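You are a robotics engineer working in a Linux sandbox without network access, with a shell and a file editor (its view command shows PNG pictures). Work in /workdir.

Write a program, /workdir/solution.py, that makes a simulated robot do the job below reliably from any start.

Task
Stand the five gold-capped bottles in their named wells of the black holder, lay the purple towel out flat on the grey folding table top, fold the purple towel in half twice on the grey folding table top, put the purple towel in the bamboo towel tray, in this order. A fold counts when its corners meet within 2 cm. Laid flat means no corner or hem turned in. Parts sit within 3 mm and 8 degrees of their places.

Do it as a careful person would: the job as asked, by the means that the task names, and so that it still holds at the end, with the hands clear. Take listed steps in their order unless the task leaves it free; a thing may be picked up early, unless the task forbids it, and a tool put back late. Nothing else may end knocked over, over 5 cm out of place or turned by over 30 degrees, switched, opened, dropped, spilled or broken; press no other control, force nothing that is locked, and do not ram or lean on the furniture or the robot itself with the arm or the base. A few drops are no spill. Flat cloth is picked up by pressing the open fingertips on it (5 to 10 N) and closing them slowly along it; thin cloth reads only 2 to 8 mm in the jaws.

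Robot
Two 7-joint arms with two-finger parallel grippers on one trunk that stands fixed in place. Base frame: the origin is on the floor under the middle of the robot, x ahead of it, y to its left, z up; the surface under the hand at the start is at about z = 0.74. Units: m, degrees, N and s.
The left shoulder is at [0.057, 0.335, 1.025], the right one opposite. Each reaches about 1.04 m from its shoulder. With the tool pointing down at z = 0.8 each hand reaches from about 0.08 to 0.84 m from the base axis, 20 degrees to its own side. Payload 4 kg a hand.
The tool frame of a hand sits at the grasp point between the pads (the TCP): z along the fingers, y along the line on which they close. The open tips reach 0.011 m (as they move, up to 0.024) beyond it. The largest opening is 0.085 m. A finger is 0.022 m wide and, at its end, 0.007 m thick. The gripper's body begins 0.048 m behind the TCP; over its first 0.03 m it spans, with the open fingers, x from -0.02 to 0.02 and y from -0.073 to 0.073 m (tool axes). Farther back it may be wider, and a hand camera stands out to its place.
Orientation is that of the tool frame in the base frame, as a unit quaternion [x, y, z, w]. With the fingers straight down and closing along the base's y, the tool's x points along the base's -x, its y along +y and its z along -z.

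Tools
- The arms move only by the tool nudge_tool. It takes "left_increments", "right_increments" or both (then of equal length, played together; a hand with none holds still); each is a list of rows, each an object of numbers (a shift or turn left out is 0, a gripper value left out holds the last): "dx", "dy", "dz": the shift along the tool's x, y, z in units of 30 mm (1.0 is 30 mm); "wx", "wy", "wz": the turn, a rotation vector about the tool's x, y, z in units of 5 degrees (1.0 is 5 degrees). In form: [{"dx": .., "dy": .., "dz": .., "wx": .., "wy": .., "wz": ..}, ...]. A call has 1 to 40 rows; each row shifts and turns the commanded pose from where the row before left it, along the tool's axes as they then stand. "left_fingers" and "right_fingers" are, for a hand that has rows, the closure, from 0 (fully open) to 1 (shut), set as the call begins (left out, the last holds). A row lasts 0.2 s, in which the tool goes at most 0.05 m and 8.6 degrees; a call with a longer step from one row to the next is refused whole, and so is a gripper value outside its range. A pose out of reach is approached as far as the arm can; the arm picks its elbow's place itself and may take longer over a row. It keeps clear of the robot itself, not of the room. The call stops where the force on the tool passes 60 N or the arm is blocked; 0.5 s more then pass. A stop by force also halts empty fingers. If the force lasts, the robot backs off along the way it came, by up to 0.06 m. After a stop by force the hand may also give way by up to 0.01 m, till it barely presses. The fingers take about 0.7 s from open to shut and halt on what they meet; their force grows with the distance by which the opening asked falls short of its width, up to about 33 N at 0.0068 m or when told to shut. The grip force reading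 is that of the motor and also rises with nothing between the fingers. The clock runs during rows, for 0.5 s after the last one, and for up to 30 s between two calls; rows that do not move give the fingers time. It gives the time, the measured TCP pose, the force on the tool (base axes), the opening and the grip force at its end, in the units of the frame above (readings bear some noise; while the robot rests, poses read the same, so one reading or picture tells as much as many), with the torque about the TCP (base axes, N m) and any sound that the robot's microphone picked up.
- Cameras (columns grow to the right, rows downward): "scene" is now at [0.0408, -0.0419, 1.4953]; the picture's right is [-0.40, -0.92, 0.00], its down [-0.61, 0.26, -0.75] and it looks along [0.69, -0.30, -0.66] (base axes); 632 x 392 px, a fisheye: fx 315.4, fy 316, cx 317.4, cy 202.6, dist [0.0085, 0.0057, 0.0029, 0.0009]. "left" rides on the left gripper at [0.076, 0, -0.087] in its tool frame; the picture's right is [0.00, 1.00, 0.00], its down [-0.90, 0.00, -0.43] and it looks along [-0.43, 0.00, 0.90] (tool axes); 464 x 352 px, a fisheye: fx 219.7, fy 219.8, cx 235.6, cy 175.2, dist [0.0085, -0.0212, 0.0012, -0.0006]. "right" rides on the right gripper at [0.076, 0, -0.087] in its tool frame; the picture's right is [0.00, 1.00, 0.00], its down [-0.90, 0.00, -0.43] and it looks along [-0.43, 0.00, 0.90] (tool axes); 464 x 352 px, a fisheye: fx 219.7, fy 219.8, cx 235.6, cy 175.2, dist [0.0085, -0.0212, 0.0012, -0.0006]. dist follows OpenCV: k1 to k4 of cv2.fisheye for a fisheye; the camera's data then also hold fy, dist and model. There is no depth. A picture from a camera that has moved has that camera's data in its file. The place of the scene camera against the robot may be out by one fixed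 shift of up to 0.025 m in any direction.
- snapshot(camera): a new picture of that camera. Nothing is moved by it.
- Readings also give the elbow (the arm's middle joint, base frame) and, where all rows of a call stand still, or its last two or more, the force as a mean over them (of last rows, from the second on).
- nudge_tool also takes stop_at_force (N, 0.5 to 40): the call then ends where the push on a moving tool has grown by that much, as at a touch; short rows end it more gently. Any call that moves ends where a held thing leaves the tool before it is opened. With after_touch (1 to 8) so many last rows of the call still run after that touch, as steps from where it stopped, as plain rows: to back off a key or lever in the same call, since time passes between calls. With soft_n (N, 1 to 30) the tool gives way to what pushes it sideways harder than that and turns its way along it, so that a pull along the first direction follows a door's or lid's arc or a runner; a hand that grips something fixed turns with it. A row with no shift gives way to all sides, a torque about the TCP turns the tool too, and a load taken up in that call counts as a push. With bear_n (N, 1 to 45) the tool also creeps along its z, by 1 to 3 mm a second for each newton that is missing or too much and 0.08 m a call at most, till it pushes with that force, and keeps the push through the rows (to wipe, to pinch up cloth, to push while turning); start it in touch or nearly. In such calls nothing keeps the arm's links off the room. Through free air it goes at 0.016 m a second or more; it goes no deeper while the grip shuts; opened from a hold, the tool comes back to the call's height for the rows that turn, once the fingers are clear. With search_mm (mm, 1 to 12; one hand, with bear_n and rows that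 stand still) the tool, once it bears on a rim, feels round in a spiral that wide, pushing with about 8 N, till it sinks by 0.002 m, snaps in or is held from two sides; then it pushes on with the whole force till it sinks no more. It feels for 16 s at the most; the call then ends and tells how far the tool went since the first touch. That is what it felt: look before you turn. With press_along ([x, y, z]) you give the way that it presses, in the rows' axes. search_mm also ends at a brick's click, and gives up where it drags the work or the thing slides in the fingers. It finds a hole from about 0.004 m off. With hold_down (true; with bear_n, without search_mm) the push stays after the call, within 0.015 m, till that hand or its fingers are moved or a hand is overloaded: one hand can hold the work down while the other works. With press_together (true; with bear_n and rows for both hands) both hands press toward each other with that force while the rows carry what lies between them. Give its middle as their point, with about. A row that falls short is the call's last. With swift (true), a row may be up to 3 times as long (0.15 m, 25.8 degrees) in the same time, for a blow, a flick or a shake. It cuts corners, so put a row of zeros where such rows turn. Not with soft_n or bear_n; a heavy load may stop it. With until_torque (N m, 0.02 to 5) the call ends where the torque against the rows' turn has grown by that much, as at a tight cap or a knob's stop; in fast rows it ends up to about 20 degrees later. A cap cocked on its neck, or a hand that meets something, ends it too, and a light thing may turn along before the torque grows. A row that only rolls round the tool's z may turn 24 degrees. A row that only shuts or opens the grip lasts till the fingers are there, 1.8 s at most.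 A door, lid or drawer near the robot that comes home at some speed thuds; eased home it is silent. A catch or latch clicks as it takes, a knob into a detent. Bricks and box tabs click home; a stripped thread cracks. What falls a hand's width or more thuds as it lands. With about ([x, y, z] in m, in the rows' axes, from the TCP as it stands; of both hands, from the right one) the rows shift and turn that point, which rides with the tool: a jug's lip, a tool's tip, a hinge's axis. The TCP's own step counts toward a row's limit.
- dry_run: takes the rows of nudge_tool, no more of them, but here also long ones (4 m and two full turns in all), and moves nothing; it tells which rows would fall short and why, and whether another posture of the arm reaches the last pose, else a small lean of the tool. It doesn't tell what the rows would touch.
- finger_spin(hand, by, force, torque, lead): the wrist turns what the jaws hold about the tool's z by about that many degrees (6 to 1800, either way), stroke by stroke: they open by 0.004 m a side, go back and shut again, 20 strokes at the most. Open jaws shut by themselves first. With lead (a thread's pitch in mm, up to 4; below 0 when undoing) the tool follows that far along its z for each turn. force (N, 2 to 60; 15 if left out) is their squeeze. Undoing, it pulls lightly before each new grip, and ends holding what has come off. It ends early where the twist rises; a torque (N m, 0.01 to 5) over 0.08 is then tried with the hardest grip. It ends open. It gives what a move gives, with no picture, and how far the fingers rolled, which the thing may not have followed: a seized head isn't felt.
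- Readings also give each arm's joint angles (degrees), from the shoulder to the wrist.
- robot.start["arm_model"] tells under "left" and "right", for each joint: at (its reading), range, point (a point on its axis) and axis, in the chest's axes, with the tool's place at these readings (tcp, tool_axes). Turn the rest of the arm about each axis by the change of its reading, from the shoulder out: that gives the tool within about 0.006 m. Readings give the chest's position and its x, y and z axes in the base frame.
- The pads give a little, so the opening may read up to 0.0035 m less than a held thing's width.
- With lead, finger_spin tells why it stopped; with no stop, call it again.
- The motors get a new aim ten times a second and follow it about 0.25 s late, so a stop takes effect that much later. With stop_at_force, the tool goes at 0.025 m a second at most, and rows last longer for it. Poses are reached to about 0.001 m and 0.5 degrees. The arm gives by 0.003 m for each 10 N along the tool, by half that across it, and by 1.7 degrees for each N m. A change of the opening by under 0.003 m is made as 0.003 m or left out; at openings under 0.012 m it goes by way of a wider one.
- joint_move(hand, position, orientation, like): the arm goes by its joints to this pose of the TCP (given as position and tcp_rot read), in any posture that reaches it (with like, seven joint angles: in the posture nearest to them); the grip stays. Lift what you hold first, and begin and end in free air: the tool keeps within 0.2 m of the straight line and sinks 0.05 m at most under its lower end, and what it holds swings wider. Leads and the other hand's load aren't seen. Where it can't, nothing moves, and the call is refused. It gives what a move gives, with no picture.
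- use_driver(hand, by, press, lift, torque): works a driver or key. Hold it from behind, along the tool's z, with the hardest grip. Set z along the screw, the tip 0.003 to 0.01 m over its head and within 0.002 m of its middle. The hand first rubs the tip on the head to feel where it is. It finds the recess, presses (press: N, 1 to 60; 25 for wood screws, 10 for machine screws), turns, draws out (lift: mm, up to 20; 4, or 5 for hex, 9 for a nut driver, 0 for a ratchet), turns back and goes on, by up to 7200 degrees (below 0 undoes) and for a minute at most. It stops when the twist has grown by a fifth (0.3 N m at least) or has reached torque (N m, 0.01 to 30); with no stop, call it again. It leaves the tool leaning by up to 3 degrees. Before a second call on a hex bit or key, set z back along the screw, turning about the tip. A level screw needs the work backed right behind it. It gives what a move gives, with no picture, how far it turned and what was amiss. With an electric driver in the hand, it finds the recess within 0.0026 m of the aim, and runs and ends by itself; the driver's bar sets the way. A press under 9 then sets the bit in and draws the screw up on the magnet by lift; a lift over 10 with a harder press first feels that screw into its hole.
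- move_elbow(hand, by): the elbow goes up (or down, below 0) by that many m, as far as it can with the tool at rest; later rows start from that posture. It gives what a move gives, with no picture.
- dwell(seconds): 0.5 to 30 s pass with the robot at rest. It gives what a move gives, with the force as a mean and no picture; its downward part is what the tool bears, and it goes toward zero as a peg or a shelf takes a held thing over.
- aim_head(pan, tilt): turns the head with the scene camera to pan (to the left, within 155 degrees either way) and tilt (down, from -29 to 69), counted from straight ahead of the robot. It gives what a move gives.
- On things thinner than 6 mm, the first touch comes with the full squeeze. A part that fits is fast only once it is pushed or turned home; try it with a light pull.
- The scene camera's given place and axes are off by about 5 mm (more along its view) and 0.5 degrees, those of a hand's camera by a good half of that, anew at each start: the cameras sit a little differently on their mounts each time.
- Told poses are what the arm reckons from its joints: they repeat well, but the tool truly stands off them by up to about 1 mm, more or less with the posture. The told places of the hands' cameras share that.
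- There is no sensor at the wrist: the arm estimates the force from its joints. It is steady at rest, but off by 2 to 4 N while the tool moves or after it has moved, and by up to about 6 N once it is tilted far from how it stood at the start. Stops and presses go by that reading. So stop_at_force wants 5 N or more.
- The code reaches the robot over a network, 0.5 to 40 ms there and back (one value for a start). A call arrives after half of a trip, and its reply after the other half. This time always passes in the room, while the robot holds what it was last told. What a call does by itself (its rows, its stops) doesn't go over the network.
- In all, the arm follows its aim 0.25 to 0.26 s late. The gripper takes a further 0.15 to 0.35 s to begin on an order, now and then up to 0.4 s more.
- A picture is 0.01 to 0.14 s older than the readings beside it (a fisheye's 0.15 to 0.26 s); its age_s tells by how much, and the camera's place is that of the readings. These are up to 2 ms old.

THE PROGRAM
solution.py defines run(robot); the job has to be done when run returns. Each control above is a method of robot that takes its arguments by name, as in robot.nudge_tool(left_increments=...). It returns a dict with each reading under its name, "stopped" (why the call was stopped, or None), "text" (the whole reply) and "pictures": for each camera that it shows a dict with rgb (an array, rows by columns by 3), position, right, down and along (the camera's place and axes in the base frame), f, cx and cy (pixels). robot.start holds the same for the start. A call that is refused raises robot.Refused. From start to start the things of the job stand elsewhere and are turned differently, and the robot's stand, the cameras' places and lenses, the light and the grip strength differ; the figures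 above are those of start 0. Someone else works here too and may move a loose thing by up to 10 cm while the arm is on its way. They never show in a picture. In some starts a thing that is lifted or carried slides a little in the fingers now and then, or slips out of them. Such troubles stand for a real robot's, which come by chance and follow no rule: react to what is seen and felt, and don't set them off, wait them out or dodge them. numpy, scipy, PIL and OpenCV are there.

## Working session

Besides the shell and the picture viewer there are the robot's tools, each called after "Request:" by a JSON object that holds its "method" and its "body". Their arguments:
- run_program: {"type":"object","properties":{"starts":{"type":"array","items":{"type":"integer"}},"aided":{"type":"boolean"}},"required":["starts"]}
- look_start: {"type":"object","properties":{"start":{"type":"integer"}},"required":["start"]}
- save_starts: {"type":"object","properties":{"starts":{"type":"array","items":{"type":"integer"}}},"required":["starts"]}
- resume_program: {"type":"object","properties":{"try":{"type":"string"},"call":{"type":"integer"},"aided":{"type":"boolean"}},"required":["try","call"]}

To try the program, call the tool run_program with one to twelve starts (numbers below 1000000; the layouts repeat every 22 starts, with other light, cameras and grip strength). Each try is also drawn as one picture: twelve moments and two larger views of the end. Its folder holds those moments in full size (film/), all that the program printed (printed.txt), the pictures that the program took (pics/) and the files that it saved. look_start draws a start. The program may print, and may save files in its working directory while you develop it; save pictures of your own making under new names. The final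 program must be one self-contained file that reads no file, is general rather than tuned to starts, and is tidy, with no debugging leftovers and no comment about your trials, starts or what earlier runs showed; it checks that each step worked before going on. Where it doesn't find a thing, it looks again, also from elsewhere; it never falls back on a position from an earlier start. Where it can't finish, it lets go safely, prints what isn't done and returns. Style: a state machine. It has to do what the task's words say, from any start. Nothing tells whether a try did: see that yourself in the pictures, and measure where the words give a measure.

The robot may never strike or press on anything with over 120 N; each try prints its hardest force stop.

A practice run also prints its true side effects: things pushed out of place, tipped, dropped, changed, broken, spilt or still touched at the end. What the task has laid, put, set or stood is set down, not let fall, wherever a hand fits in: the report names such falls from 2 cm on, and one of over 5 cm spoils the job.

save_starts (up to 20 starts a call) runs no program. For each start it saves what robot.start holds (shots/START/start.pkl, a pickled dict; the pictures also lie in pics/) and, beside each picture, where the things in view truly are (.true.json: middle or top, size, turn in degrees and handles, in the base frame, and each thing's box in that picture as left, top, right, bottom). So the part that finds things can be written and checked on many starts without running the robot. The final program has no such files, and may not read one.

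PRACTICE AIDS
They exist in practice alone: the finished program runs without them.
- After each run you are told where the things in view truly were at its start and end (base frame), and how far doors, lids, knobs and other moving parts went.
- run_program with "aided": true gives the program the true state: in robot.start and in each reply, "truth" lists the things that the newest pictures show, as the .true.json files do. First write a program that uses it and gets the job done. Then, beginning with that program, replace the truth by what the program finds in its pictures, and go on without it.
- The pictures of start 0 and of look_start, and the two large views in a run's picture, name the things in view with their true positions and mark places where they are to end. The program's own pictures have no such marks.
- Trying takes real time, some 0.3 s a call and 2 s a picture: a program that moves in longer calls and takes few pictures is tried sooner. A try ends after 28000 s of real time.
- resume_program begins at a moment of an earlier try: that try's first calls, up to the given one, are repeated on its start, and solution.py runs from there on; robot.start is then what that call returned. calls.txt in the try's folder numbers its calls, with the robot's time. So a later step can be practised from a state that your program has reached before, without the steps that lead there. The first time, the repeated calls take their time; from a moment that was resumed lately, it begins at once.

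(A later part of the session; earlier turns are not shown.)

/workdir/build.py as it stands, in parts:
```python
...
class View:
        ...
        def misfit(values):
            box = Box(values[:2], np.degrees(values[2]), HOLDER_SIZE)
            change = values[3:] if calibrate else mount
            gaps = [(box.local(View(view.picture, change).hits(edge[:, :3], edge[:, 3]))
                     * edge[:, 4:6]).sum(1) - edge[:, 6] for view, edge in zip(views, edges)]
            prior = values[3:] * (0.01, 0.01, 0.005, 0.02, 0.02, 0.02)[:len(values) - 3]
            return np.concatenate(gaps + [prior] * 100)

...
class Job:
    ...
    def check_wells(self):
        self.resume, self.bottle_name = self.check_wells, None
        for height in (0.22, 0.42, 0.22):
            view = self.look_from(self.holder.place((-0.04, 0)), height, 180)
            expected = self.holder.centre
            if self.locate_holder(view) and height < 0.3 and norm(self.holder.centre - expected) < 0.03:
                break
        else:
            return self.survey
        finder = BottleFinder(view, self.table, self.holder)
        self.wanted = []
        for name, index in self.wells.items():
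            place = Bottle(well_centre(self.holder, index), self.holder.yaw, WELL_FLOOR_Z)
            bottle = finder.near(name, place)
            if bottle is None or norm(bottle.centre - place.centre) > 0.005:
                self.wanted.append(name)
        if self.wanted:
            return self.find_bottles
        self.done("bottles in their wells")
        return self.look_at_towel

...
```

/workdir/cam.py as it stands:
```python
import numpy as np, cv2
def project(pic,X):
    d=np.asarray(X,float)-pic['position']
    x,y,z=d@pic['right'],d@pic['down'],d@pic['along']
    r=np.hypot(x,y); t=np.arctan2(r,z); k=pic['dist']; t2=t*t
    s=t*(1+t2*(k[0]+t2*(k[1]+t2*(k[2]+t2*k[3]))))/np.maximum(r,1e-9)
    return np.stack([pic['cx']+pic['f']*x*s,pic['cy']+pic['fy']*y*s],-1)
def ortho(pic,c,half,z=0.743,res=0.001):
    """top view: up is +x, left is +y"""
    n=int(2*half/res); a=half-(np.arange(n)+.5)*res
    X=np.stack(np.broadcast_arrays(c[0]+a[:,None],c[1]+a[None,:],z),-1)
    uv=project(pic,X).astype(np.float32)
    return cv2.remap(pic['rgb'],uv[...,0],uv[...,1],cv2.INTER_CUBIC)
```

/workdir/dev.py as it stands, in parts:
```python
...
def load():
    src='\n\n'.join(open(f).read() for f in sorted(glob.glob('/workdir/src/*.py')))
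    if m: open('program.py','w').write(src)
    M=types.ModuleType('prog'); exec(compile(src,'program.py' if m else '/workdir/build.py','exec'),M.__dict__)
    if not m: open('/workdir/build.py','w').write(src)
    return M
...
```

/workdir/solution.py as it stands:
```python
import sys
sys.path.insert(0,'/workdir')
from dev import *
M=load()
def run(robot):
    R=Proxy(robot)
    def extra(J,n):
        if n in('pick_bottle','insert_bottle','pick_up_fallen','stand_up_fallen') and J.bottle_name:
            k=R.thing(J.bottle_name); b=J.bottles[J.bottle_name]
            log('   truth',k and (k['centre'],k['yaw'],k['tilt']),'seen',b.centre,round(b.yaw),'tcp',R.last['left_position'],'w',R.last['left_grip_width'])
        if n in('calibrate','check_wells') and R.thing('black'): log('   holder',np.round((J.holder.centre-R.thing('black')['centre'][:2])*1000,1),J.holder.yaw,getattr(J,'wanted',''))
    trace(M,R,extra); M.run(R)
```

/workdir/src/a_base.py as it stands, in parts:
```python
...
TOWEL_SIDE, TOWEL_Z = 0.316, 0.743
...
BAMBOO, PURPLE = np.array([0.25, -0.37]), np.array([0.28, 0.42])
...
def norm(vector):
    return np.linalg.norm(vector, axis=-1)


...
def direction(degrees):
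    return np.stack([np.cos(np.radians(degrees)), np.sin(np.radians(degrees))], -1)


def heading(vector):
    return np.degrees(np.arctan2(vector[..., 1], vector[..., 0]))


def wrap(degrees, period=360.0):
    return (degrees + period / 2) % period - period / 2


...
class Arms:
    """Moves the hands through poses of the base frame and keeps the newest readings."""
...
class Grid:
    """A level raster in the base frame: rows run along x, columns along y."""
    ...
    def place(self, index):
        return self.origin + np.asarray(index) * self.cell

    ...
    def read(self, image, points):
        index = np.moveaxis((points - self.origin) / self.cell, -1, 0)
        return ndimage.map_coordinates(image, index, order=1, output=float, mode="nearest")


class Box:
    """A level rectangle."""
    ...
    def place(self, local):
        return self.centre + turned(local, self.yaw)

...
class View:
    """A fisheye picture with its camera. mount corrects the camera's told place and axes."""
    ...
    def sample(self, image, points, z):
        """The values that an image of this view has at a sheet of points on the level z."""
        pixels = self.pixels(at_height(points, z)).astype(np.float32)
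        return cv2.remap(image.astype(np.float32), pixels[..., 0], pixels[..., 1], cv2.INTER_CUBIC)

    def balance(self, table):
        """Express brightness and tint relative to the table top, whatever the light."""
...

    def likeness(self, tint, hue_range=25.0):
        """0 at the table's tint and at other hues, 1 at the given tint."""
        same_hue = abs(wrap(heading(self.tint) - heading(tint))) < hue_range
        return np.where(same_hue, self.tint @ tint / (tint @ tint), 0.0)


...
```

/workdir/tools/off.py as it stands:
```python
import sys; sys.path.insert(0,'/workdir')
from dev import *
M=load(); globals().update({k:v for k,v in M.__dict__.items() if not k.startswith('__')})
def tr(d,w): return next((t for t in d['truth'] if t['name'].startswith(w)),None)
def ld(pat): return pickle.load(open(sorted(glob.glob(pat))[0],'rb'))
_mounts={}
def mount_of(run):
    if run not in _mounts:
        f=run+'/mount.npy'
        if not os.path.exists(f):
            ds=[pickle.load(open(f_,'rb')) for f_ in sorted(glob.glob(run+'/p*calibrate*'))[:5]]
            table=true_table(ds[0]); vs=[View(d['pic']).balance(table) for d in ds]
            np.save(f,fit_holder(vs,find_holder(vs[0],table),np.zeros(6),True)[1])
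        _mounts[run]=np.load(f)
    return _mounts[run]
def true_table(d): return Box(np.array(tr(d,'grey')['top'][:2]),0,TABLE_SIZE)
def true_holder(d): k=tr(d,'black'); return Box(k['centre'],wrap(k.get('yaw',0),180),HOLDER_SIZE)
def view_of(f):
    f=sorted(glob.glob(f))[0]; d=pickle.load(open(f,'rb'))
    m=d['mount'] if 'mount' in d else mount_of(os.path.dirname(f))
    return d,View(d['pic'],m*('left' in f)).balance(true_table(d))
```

```bash
cd /workdir; for r in 010 011 012 013 014 015 016 017 018 019 020 021; do echo "== $r"; grep -h towel runs/${r}_start1/log.txt | cut -c1-170 | tail -7; done
```

```text
== 010
[1] start towel [[-126, -17, 3], [78, 91, 3], [-64, -92, 3], [-7, -308, 3]] top 0.767 open 0.56 
[9] hang towel [[106, 153, 347], [127, 162, 64], [141, -153, 79], [100, -120, 346]] top 1.103 open 0.17 
[11] down towel [[-201, 159, 8], [88, 165, 3], [81, -153, 3], [-200, -120, 9]] top 0.766 open 0.98 
[15] flat towel [[-222, 171, 3], [88, 165, 3], [81, -153, 3], [-235, -141, 3]] top 0.749 open 1.0 
== 011
[1] start towel [[-222, 171, 3], [88, 165, 3], [81, -153, 3], [-235, -141, 3]] top 0.749 open 1.0 
[7] held towel [[-203, 172, 12], [69, 157, 3], [53, -162, 3], [-263, -136, 3]] top 0.767 open 0.98 
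[9] down towel [[61, 165, 14], [70, 157, 3], [48, -162, 3], [-179, 6, 3]] top 0.769 open 0.57 
[13] half towel [[82, 172, 30], [70, 157, 3], [48, -162, 3], [-179, 6, 3]] top 0.773 open 0.58 
[18] held towel [[53, 179, 16], [70, 157, 3], [45, -162, 3], [-181, -24, 3]] top 0.77 open 0.56 
[20] down towel [[53, 181, 14], [71, 157, 3], [116, -3, 3], [-30, 145, 16]] top 0.791 open 0.31 
[24] quarter towel [[53, 179, 12], [71, 155, 3], [121, -11, 3], [-29, 138, 18]] top 0.8 open 0.31 
== 012
== 013
[6] held towel [[-210, 156, 10], [77, 163, 3], [65, -156, 3], [-225, -127, 10]] top 0.763 open 0.99 
[9] down towel [[57, 141, 15], [76, 162, 4], [57, -153, 3], [43, -134, 11]] top 0.767 open 0.46 
[10] open towel [[63, 133, 41], [71, 154, 3], [54, -147, 3], [50, -130, 39]] top 0.781 open 0.46 
[13] half towel [[103, 153, 12], [72, 157, 3], [55, -150, 3], [88, -150, 12]] top 0.76 open 0.55 
== 014
[5] held towel [[103, 137, 11], [73, 140, 3], [36, -164, 8], [73, -171, 6]] top 0.78 open 0.52 
[8] top towel [[104, 136, 11], [73, 139, 3], [40, -58, 134], [72, -70, 125]] top 0.897 open 0.33 
[10] down towel [[106, 140, 10], [75, 143, 3], [53, 55, 42], [92, 54, 33]] top 0.8 open 0.26 
[11] open towel [[106, 140, 10], [75, 143, 3], [68, 58, 25], [110, 75, 47]] top 0.792 open 0.27 
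[15] quarter towel [[106, 140, 10], [75, 143, 3], [71, 61, 25], [111, 81, 50]] top 0.793 open 0.27 
== 015
[6] held towel [[-212, 157, 8], [79, 161, 3], [63, -158, 3], [-226, -129, 10]] top 0.763 open 1.0 
[7] down towel [[36, 142, 21], [75, 162, 3], [56, -155, 3], [20, -139, 18]] top 0.773 open 0.47 
[8] open towel [[44, 153, 46], [76, 164, 3], [57, -154, 3], [64, -137, 21]] top 0.786 open 0.5 
[9] away towel [[87, 169, 13], [76, 164, 3], [57, -154, 3], [67, -137, 20]] top 0.763 open 0.51 
[11] half towel [[87, 169, 13], [76, 164, 3], [57, -154, 3], [67, -137, 20]] top 0.763 open 0.51 
== 016
[5] held towel [[90, 152, 13], [79, 150, 3], [43, -159, 3], [69, -152, 23]] top 0.772 open 0.5 
[7] down towel [[90, 153, 12], [79, 150, 3], [62, 75, 31], [81, 144, 43]] top 0.8 open 0.27 
[8] open towel [[91, 153, 12], [79, 150, 3], [63, 67, 27], [86, 151, 31]] top 0.799 open 0.27 
[10] comb towel [[91, 153, 5], [79, 150, 3], [70, 132, 39], [92, 154, 11]] top 0.784 open 0.28 
[13] quarter towel [[91, 153, 5], [79, 150, 3], [70, 132, 39], [92, 154, 11]] top 0.784 open 0.28 
== 017
[5] held towel [[89, 154, 13], [78, 151, 3], [44, -133, 3], [68, -152, 21]] top 0.772 open 0.5 
[7] down towel [[90, 153, 12], [78, 150, 3], [49, 77, 60], [88, 113, 57]] top 0.805 open 0.27 
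[8] open towel [[90, 153, 12], [78, 150, 3], [39, 59, 58], [89, 133, 50]] top 0.804 open 0.27 
[10] comb towel [[91, 153, 6], [78, 150, 3], [63, 129, 45], [93, 155, 11]] top 0.785 open 0.27 
[13] quarter towel [[91, 153, 6], [78, 150, 3], [63, 129, 45], [93, 155, 11]] top 0.785 open 0.27 
== 018
[5] held towel [[88, 161, 13], [77, 157, 3], [48, -159, 3], [72, -143, 18]] top 0.771 open 0.5 
[7] down towel [[89, 161, 12], [77, 157, 3], [66, 119, 37], [78, 138, 14]] top 0.797 open 0.28 
[8] open towel [[90, 161, 11], [77, 157, 3], [66, 125, 25], [79, 138, 13]] top 0.792 open 0.28 
[10] comb towel [[90, 161, 11], [77, 157, 3], [69, 125, 22], [87, 136, 13]] top 0.782 open 0.28 
[13] quarter towel [[90, 161, 11], [77, 157, 3], [69, 125, 22], [87, 136, 13]] top 0.782 open 0.28 
== 019
== 020
== 021
```

```bash
cd /workdir; for r in 010 015 018 021; do echo "== $r"; cat runs/${r}_start1/solution.py; done; cat tools/top.py; ls runs/007_start*/*.pkl
```

```text
== 010
import sys
sys.path.insert(0,'/workdir')
from lib1 import *
def run(robot):
    b=Bot(robot,(0.1,-20))
    b.snap('scene')
    T=A(*b.thing('grey folding table top')['top']); c=b.towel('start',T); t=T[:2]
    b.move(left=P(t+A(-0.1,0.25),1.0,247),right=P(t+A(0,-0.3),0.95,-203))
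    b.pinch({'left':(c[0][:2]+0.022*hd(-23),247,(0,0)),'right':(c[3][:2]+0.022*hd(67),-203,(0,0))},w=0.055)
    log('dist',np.linalg.norm((b.cmd['left']-b.cmd['right'])[:3]))
    S=0.138
    def pair(u,z,v=0.02,s=S): return {h:easy(h,P(t+A(u,v+SIDE[h]*s),z,SIDE[h]*225)) for h in H}
    def seq(*ps): return {h:[p[h] for p in ps] for h in H}
    b.rel(left=Z*0.15,right=Z*0.15,step=0.03)
    b.move(**pair(0.1,1.11),step=0.03,hold=5); b.show('left'); b.show('right')
    b.snap('scene','hang'); b.towel('hang',T)
    b.move(**seq(pair(0.08,1.05),pair(-0.15,0.79),pair(-0.2,0.772)),step=0.02); b.show('left'); b.show('right')
    b.snap('scene','down'); b.towel('down',T)
    b.grip({h:clo(0.04) for h in H}); b.rel(left=Z*0.1,right=Z*0.1,step=0.02)
    b.move(left=P(t+A(-0.1,0.4),1.0,225),right=easy('right',P(t+A(-0.05,0.0),1.0,-180)),fingers={h:0 for h in H})
    b.snap('right','flat'); b.towel('flat',T); b.snap('scene')
== 015
import sys
sys.path.insert(0,'/workdir')
from lib1 import *
def run(robot):
    b=Bot(robot,(225,-180))
    b.snap('scene')
    T=A(*b.thing('grey folding table top')['top']); t=T[:2]
    C=lambda: np.array(b.thing('purple towel')['own_corners'])[:,:2]
    c=C()
    b.move(left=P(c[0],0.9,45),right=P(c[3]+A(0.08,0),0.9,-45))
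    d={'left':hd(-45),'right':hd(45)}; I={'left':0,'right':3}; J={'left':1,'right':2}
    L={'left':d['left']*4,'right':d['right']*4+hd(135)*18}
    b.pinch({h:(c[I[h]]+d[h]*0.015,SIDE[h]*45,L[h]) for h in H},w=0.042,lift=0.01)
    b.towel('held',T); c=C()
    g={h:tipof(b.cmd[h])[:2] for h in H}
    e={h:c[J[h]]+A(-0.045,-SIDE[h]*0.018) for h in H}
    b.move(**{h:arc(g[h],e[h],0.11,0.02,SIDE[h]*45,SIDE[h]*135,L[h],A(0,0)) for h in H},step=0.02,hold=2); b.show('left'); b.show('right')
    b.towel('down',T)
    b.grip({h:clo(0.04) for h in H}); b.towel('open',T)
    b.rel(left=A(0.03,0.015,0.04),right=A(0.03,-0.015,0.04),step=0.015); b.towel('away',T)
    b.move(left=P(t+A(-0.1,0.4),1.0,90),right=easy('right',P(t+A(-0.05,0.0),0.95,-180)),fingers={h:0 for h in H})
    b.snap('right','half'); c=b.towel('half',T)[:,:2]
== 018
import sys
sys.path.insert(0,'/workdir')
from lib1 import *
def run(robot):
    n0=int(open('/workdir/counter.txt').read()); open('/workdir/counter.txt','w').write(str(n0+1))
    w,ins,lean,wo,comb=[(0.04,0.015,0,0.03,(0.06,0.01)),(0.04,0.015,25,0.02,(0.06,0.03)),(0.032,0.012,0,0.025,(0.05,0.015))][n0]
    log(w,ins,lean,wo,comb)
    b=Bot(robot,(90,-180))
    b.snap('scene')
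    T=A(*b.thing('grey folding table top')['top']); t=T[:2]
    C=lambda: np.array(b.thing('purple towel')['own_corners'])[:,:2]
    c=C(); h='right'
    d=unit(c[1]-c[2]); n=A(d[1],-d[0]); yaw=near_yaw(ang(d),-180)
    b.pinch({h:(c[2]-n*0.07+d*ins,yaw,d*10)},w=w,lift=0.01)
    b.towel('held',T); c=C()
    g=tipof(b.cmd[h])[:2]; e=c[1]-n*0.07-d*0.05
    W=arc(g,e,0.11,0.035,yaw,yaw,d*10,d*lean)
    b.move(right=W,step=0.02,hold=2); b.show(h)
    b.snap(h,'down'); b.towel('down',T)
    b.grip({h:clo(wo)}); b.towel('open',T); b.snap(h,'open')
    b.rel(right=A(*d*comb[0],comb[1]),step=0.008); b.towel('comb',T)
    b.rel(right=Z*0.06)
    b.move(right=easy('right',P(t+A(-0.02,0.08),0.9,-180)),fingers={h:0})
    b.snap('right','quarter'); c=b.towel('quarter',T)[:,:2]
== 021
import sys
sys.path.insert(0,'/workdir')
from lib1 import *
def run(robot):
    n0=int(open('/workdir/counter.txt').read()); open('/workdir/counter.txt','w').write(str(n0+1))
    b=Bot(robot,(90,-180))
    b.snap('scene')
    T=A(*b.thing('grey folding table top')['top']); t=T[:2]; tray=t+A(-0.14,0.34)
    C=lambda: np.array(b.thing('purple towel')['own_corners'])[:,:2]
    def rep(tag):
        c=C(); log(tag,'rel to 1',mm(c-c[1]),'z',mm(np.array(b.thing('purple towel')['own_corners'])[:,2]-TZ),'centre-tray',mm(b.thing('purple towel')['centre'][:2]-tray))
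    c=C(); rep('start'); mid=A(*b.thing('purple towel')['centre'][:2]); log(mm(mid-t))
    if n0==0:
        h='left'; d=hd(-135); g=c[1]+d*0.03; yaw=135; w=0.07; L=0.2; half=0.113-0.045
    elif n0==1:
        h='right'; d=hd(90); g=mid-d*0.06; yaw=-180; w=0.07; L=0.14; half=0.055
    else:
        h='left'; d=hd(-90); g=A(mid[0],c[1][1])+d*0.025; yaw=180; w=0.07; L=0.14; half=0.04
    if h=='left': b.move(right=P(t+A(-0.05,-0.3),1.0,-180),left=P(g,0.92,yaw))
    b.pinch({h:(g,yaw,d*8)},w=w,lift=0.01); rep('held'); b.snap(h,'held')
    e=tray-d*half
    q=lambda p,z,lean=(0,0): easy(h,tip(p,TZ+z,yaw,lean))
    b.move(**{h:[q(g+d*0.05,0.1),q(g+d*0.08,L+0.05),q(e+d*L*0.85,L+0.05)]},step=0.02,hold=3); rep('hang'); b.snap('scene','hang')
    b.move(**{h:[q(e+d*L*0.85,L),q(e+d*L*0.3,L*0.45),q(e,0.025)]},step=0.012,hold=2); rep('down'); b.show(h)
    b.grip({h:clo(0.05)}); rep('open')
    b.rel(**{h:A(*-d*0.01,0.06)},step=0.01); rep('away')
    b.move(**{h:easy(h,P(tray+A(-0.04,0),0.92,SIDE[h]*180))},fingers={h:0})
    b.snap(h,'tray'); rep('end')
import sys,pickle,cv2,numpy as np
sys.path.insert(0,'/workdir')
from cam import *
# top.py out half res cols files...
out,half,res,cols=sys.argv[1],float(sys.argv[2]),float(sys.argv[3]),int(sys.argv[4])
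ims=[]
for f in sys.argv[5:]:
    d=pickle.load(open(f,'rb')); pic=d['pic']
    t=[t for t in d['truth'] or [] if t['name']=='purple towel']
    if t: c=np.array(t[0]['centre'])
    else: c=np.array([0.55,-0.25,0.74])
    im=ortho(pic,c,half,res=res)[...,::-1].copy()
    if t:
        for i,k in enumerate(t[0]['own_corners']):
            k=np.array(k); p=pic['position']; k=p+(k-p)*(0.743-p[2])/(k[2]-p[2])
            uv=(int((half-(k[1]-c[1]))/res),int((half-(k[0]-c[0]))/res))
            cv2.circle(im,uv,2,(0,255,0),-1); cv2.putText(im,str(i),(uv[0]+3,uv[1]-3),0,0.4,(0,255,255),1)
    cv2.putText(im,f.split('start')[-1][:-4],(3,14),0,0.5,(0,0,255),1); ims.append(im)
while len(ims)%cols: ims.append(ims[0]*0)
cv2.imwrite(out,np.vstack([np.hstack(ims[k:k+cols]) for k in range(0,len(ims),cols)]),[cv2.IMWRITE_JPEG_QUALITY,90])
runs/007_start0/p007_scene.pkl
runs/007_start0/p012_laid.pkl
runs/007_start1/p007_scene.pkl
runs/007_start1/p012_laid.pkl
runs/007_start17/p007_scene.pkl
runs/007_start17/p012_laid.pkl
runs/007_start19/p007_scene.pkl
runs/007_start19/p012_laid.pkl
runs/007_start20/p007_scene.pkl
runs/007_start20/p012_laid.pkl
runs/007_start3/p007_scene.pkl
runs/007_start3/p012_laid.pkl
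```

```bash
cd /workdir; ls runs/01[0358]_start1/*.pkl runs/02[01]_start1/*.pkl | tr '\n' ' '; python tools/top.py v/a.jpg 0.2 0.001 4 runs/010_start1/*flat.pkl runs/013_start1/*half.pkl runs/015_start1/*half.pkl runs/018_start1/*quarter.pkl runs/007_start0/*laid.pkl runs/007_start1/*laid.pkl runs/007_start17/*laid.pkl runs/007_start19/*laid.pkl runs/007_start20/*laid.pkl runs/007_start3/*laid.pkl runs/023_start110/*heap* runs/023_start116/*heap*; for r in 019 020 021; do cut -c1-200 runs/${r}_start1/log.txt | grep -v '^\['; done
```

```text
runs/010_start1/p001_scene.pkl runs/010_start1/p009_hang.pkl runs/010_start1/p011_down.pkl runs/010_start1/p015_flat.pkl runs/010_start1/p016_scene.pkl runs/013_start1/p001_scene.pkl runs/013_start1/p008_down.pkl runs/013_start1/p009_down.pkl runs/013_start1/p013_half.pkl runs/015_start1/p001_scene.pkl runs/015_start1/p011_half.pkl runs/018_start1/p001_scene.pkl runs/018_start1/p007_down.pkl runs/018_start1/p009_open.pkl runs/018_start1/p013_quarter.pkl runs/020_start1/p001_scene.pkl runs/020_start1/p006_held.pkl runs/020_start1/p008_hang.pkl runs/020_start1/p013_tray.pkl runs/021_start1/p001_scene.pkl runs/021_start1/p007_held.pkl runs/021_start1/p009_hang.pkl runs/021_start1/p014_tray.pkl start rel to 1 [[13, 4], [0, 0], [-8, -32], [10, -21]] z [11, 3, 22, 13] centre-tray [146, -264]
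held rel to 1 [[7, -1], [0, 0], [3, -8], [18, -8]] z [4, 5, 45, 29] centre-tray [163, -248]
hang rel to 1 [[7, 0], [0, 0], [-2, -11], [14, -10]] z [241, 241, 281, 267] centre-tray [-70, -82]
down rel to 1 [[7, 0], [0, 0], [-2, -11], [14, -11]] z [15, 11, 56, 42] centre-tray [17, 4]
open rel to 1 [[9, -5], [0, 0], [-5, -28], [12, -15]] z [14, 8, 54, 44] centre-tray [17, 4]
away rel to 1 [[11, 15], [0, 0], [-4, -25], [12, -10]] z [10, 8, 26, 16] centre-tray [18, 5]
end rel to 1 [[11, 15], [0, 0], [-4, -25], [12, -10]] z [10, 8, 26, 16] centre-tray [18, 5]
start rel to 1 [[13, 4], [0, 0], [-8, -32], [10, -21]] z [11, 3, 22, 13] centre-tray [146, -264]
held rel to 1 [[12, 4], [0, 0], [-7, -31], [10, -21]] z [10, 3, 22, 13] centre-tray [146, -287]
STOP None ['right hand out of reach, approached as far as the arm can: row 22 (row 22: the arm would meet the other arm; short by 0.017 m and 0.0 degrees)']
hang rel to 1 [[12, 31], [0, 0], [6, 43], [21, 31]] z [60, 52, 115, 95] centre-tray [59, -53]
STOP None ['right hand out of reach, approached as far as the arm can: row 1 (row 1: the arm would meet the other arm; short by 0.011 m and 0.0 degrees)']
down rel to 1 [[11, 32], [0, 0], [6, 42], [20, 31]] z [61, 52, 116, 95] centre-tray [59, -51]
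open rel to 1 [[6, 40], [0, 0], [16, 69], [23, 51]] z [25, 27, 35, 22] centre-tray [57, -53]
away rel to 1 [[6, 40], [0, 0], [16, 69], [23, 51]] z [25, 27, 35, 22] centre-tray [57, -53]
STOP None ['right hand out of reach, approached as far as the arm can: row 2 (row 2: the arm would meet the other arm; short by 0.018 m and 0.0 degrees)']
end rel to 1 [[6, 40], [0, 0], [16, 69], [23, 51]] z [25, 27, 35, 22] centre-tray [57, -53]
start rel to 1 [[13, 4], [0, 0], [-8, -32], [10, -21]] z [11, 3, 22, 13] centre-tray [146, -264]
held rel to 1 [[18, 14], [0, 0], [12, -39], [27, -8]] z [5, 3, 46, 28] centre-tray [144, -245]
hang rel to 1 [[15, 11], [0, 0], [0, -57], [24, -27]] z [187, 185, 214, 209] centre-tray [3, -81]
down rel to 1 [[14, 13], [0, 0], [4, -46], [22, -10]] z [22, 20, 58, 42] centre-tray [3, 5]
open rel to 1 [[12, 10], [0, 0], [4, -29], [18, -12]] z [8, 9, 43, 21] centre-tray [3, 7]
away rel to 1 [[13, 13], [0, 0], [-9, -22], [12, -12]] z [13, 8, 26, 16] centre-tray [3, 10]
end rel to 1 [[13, 13], [0, 0], [-9, -22], [12, -12]] z [13, 8, 26, 16] centre-tray [3, 10]
```

View /workdir/v/a.jpg

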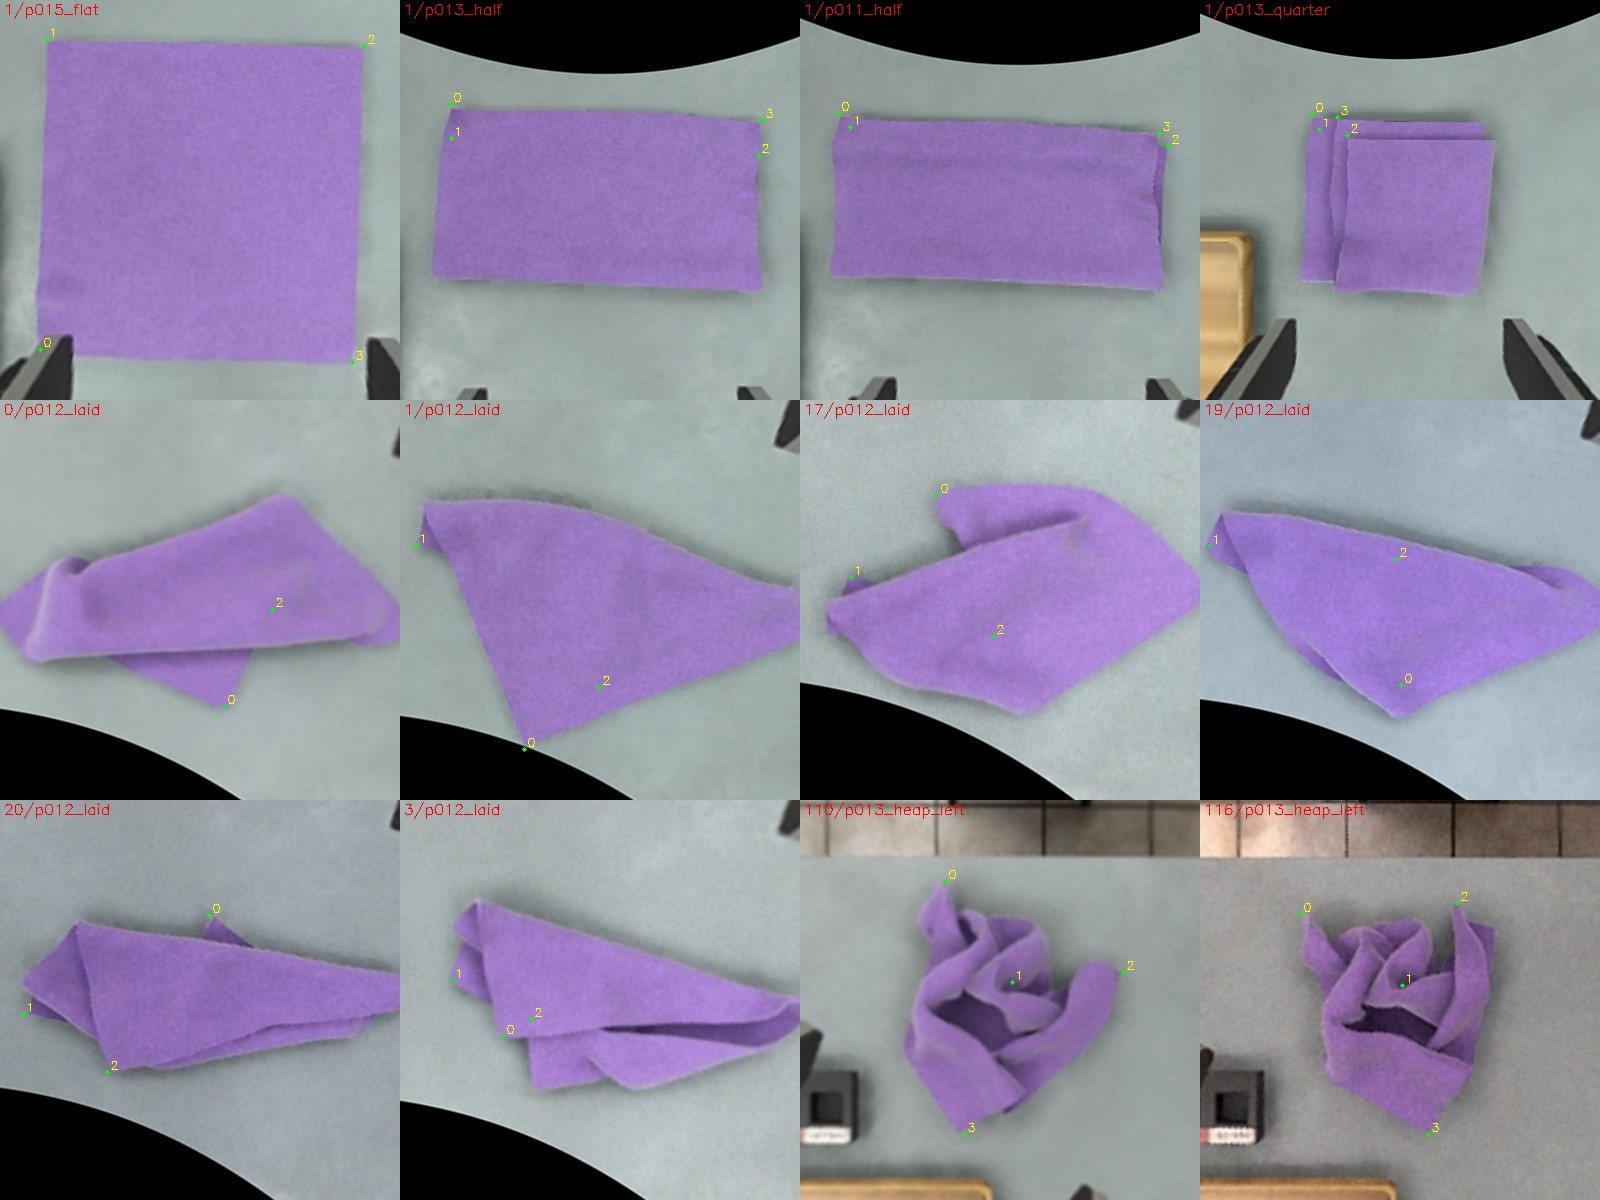

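```bash
cd /workdir; cat runs/007_start1/solution.py
cat > src/d_towel.py <<'E'
# ---------------------------------------------------------------------------------------------
# Measuring the towel
# ---------------------------------------------------------------------------------------------

def fitted_line(points):
    """A point of the best line, its direction from the first point to the last, and the misfit."""
    middle = points.mean(0)
    along, across = np.linalg.svd(points - middle, full_matrices=False)[2]
    along = along * np.sign(along @ (points[-1] - points[0]))
    return middle, along, np.std((points - middle) @ across)


class Corner:
    """A point of the outline. doubt is low where it looks like a corner of the towel itself."""

    def __init__(self, ring):
        (a, ahead, bend_a), (b, back, bend_b) = fitted_line(ring[3:21]), fitted_line(ring[-3:-21:-1])
        self.sides = np.array([ahead, back])
        self.angle = (heading(back) - heading(ahead)) % 360
        self.inward = heading(ahead) + self.angle / 2
        meeting = a + ahead * np.linalg.lstsq(np.stack([ahead, -back], 1), b - a, rcond=None)[0][0]
        self.bluntness = norm(ring - meeting).min()
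        self.point = meeting if self.bluntness < 0.005 else ring[0]
        self.doubt = (abs(self.angle - 90) / 12 + max(self.bluntness - 0.0015, 0) / 0.003
                      + (bend_a + bend_b) / 0.002)

    def aims_at(self, other):
        """The angle between the way to another corner and the nearer one of the two sides."""
        return abs(wrap(heading(self.sides) - heading(other.point - self.point))).min()


class Outline:
    """The towel's outline: a counter-clockwise ring of points, 2 mm apart."""

    def __init__(self, ring, whole):
        self.ring, self.whole = ring, whole
        self.cover = cv2.contourArea(np.float32(ring)) / TOWEL_SIDE ** 2
        centre, size, yaw = cv2.minAreaRect(np.float32(ring * 1000))
        self.box = Box(np.array(centre) / 1000, yaw, np.array(size) / 1000)
        angles = (heading(np.roll(ring, 12, 0) - ring) - heading(np.roll(ring, -12, 0) - ring)) % 360
        peaks = (angles == ndimage.minimum_filter1d(angles, 21, mode="wrap")) & (angles < 140)
        self.corners = [Corner(np.roll(ring, -index, 0)) for index in np.flatnonzero(peaks)]

    def flat_corners(self):
        """The four corners if the towel lies flat with nothing turned in, else None."""
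        points = np.array([corner.point for corner in self.corners])
        if len(points) != 4 or max(corner.doubt for corner in self.corners) > 1.5:
            return None
        sides = norm(points - np.roll(points, 1, 0))
        return points if abs(sides - TOWEL_SIDE).max() < 0.009 and self.cover > 0.965 else None

    def hems(self):
        """Ordered pairs of corners that may be the ends of one hem, each with its doubt."""
        for a, b in itertools.permutations(self.corners, 2):
            length = norm(a.point - b.point)
            if 0.19 < length < TOWEL_SIDE + 0.025:
                yield a, b, (a.doubt + b.doubt + abs(length - TOWEL_SIDE) / 0.04
                             + (a.aims_at(b) + b.aims_at(a)) / 30)


def find_towel(view, table, z=TOWEL_Z, cell=0.001):
    """The outline of the largest purple area over the table, or None."""
    grid = Grid(table.centre, table.size + 0.2, cell)
    purple = view.sample(view.likeness(PURPLE, 32) * (view.brightness > -1.6), grid.points, z)
    mask = cv2.GaussianBlur(purple.clip(0, 1), (0, 0), 0.001 / cell) > 0.5
    contours = cv2.findContours(np.uint8(mask), cv2.RETR_EXTERNAL, cv2.CHAIN_APPROX_NONE)[0]
    contour = max(contours, key=cv2.contourArea, default=None)
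    if contour is None or cv2.contourArea(contour) * cell ** 2 < 0.004:
        return None
    ring = ndimage.gaussian_filter1d(grid.place(contour[:, 0, ::-1]), 1.0, axis=0, mode="wrap")
    if cv2.contourArea(np.float32(ring), oriented=True) < 0:
        ring = ring[::-1]
    arc = np.cumsum(norm(ring - np.roll(ring, 1, 0)))
    even = np.linspace(0, arc[-1], int(arc[-1] / 0.002), endpoint=False)
    ring = np.stack([np.interp(even, arc, axis, period=arc[-1]) for axis in ring.T], 1)
    hidden = ndimage.maximum_filter(view.hidden(), 5, mode="constant", cval=True)
    return Outline(ring, whole=not view.sample(hidden, ring[None], z).max() > 0.5)
E
python - <<'E'
s=open('/workdir/src/a_base.py').read()
s=s.replace('''    def likeness(self, tint''','''    def hidden(self):
        """The dark areas that reach in from the picture's lower edge: the hand and the lens rim."""
        labels, _ = ndimage.label((self.brightness < -0.8) & (norm(self.tint) < 0.3))
        return np.isin(labels, labels[-1][labels[-1] > 0])

    def likeness(self, tint''')
open('/workdir/src/a_base.py','w').write(s)
E
cat > tools/tw.py <<'E'
"""tw.py out half res cols files: towel outline, corners and truth"""
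from off import *
out,half,res,cols=sys.argv[1],float(sys.argv[2]),float(sys.argv[3]),int(sys.argv[4]); ims=[]
for f in sys.argv[5:]:
    d=pickle.load(open(f,'rb')); table=true_table(d)
    m=d['mount'] if 'mount' in d and f.endswith('left.pkl') else np.zeros(6)
    v=View(d['pic'],m).balance(table); t0=time.time(); o=find_towel(v,table); t=tr(d,'purple'); t0=time.time()-t0
    g=Grid(o.box.centre if o else t['centre'],2*half,res); im=v.sample(v.image,g.points,TOWEL_Z).clip(0,255).astype(np.uint8)[::-1,::-1,::-1].copy()
    px=lambda p: tuple(int(x) for x in (np.array(g.shape)-1-(np.array(p[:2])-g.origin)/res)[::-1])
    if t:
        for i,k in enumerate(t['own_corners']):
            cv2.circle(im,px(k),2,(0,255,0),-1); cv2.putText(im,str(i),tuple(np.add(px(k),(3,-3)).tolist()),0,0.4,(0,255,255),1)
    txt=f.split('start')[-1][:-4].replace('look_at_towel','look').replace('_left','')
    if o:
        for c in o.corners:
            cv2.line(im,px(c.point),px(c.point+.03*direction(c.inward)),(255,255,255),1); cv2.putText(im,f'{c.doubt:.1f}',px(c.point+.05*direction(c.inward)),0,0.45,(255,255,255),1)
        H=sorted(o.hems(),key=lambda h:h[2])
        if H: a,b,s=H[0]; cv2.line(im,px(a.point),px(b.point),(0,0,255),1); txt+=f' h{s:.1f}'
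        txt+=f' c{o.cover:.2f}'+('' if o.whole else ' CUT')+(' FLAT' if o.flat_corners() is not None else '')
    cv2.putText(im,txt,(3,14),0,0.45,(0,0,200),1); ims.append(im)
while len(ims)%cols: ims.append(ims[0]*0)
cv2.imwrite(out,np.vstack([np.hstack(ims[k:k+cols]) for k in range(0,len(ims),cols)]),[cv2.IMWRITE_JPEG_QUALITY,88])
print('time',t0)
E
python tools/tw.py v/a.jpg 0.27 0.0015 4 runs/010_start1/*flat.pkl runs/015_start1/*half.pkl  runs/007_start*/*laid.pkl runs/023_start11[0346]/*heap*
```

```text
import sys
sys.path.insert(0,'/workdir')
from lib1 import *
def run(robot):
    b=Bot(robot); h='right'
    T=A(*b.thing('grey folding table top')['top']); c=b.towel('start',T)
    b.head(ang(T[:2]),52)
    b.pinch({h:(c[3][:2]+A(0.012,0),-90,(0,0))})
    V={1:(-90,0),3:(-135,0),17:(-180,0),20:(-225,0),0:(-45,0),19:(0,0)}[START]
    a=T[:2]+A(0.0,0.14)
    b.move(right=[easy(h,P(b.cmd[h][:2]+A(0,-0.05),1.0,-90)),easy(h,P(a,1.23,V[0]))],step=0.03,hold=5); b.show(h,'hang')
    b.snap('scene'); b.towel('hang',T)
    e=a+A(0,-0.42)
    b.move(right=[easy(h,P(a+A(0,-0.05),1.17,V[0])),P(e,0.78,V[0])],step=0.02); b.show(h,'laid')
    b.grip({h:0.4}); b.rel(right=Z*0.08)
    b.move(right=easy(h,P(T[:2]+A(0.07,-0.08),1.0,-20)),fingers={h:0})
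    b.snap(h,'laid'); b.towel('laid',T); b.show(h,'end')
time 0.12504148483276367
```

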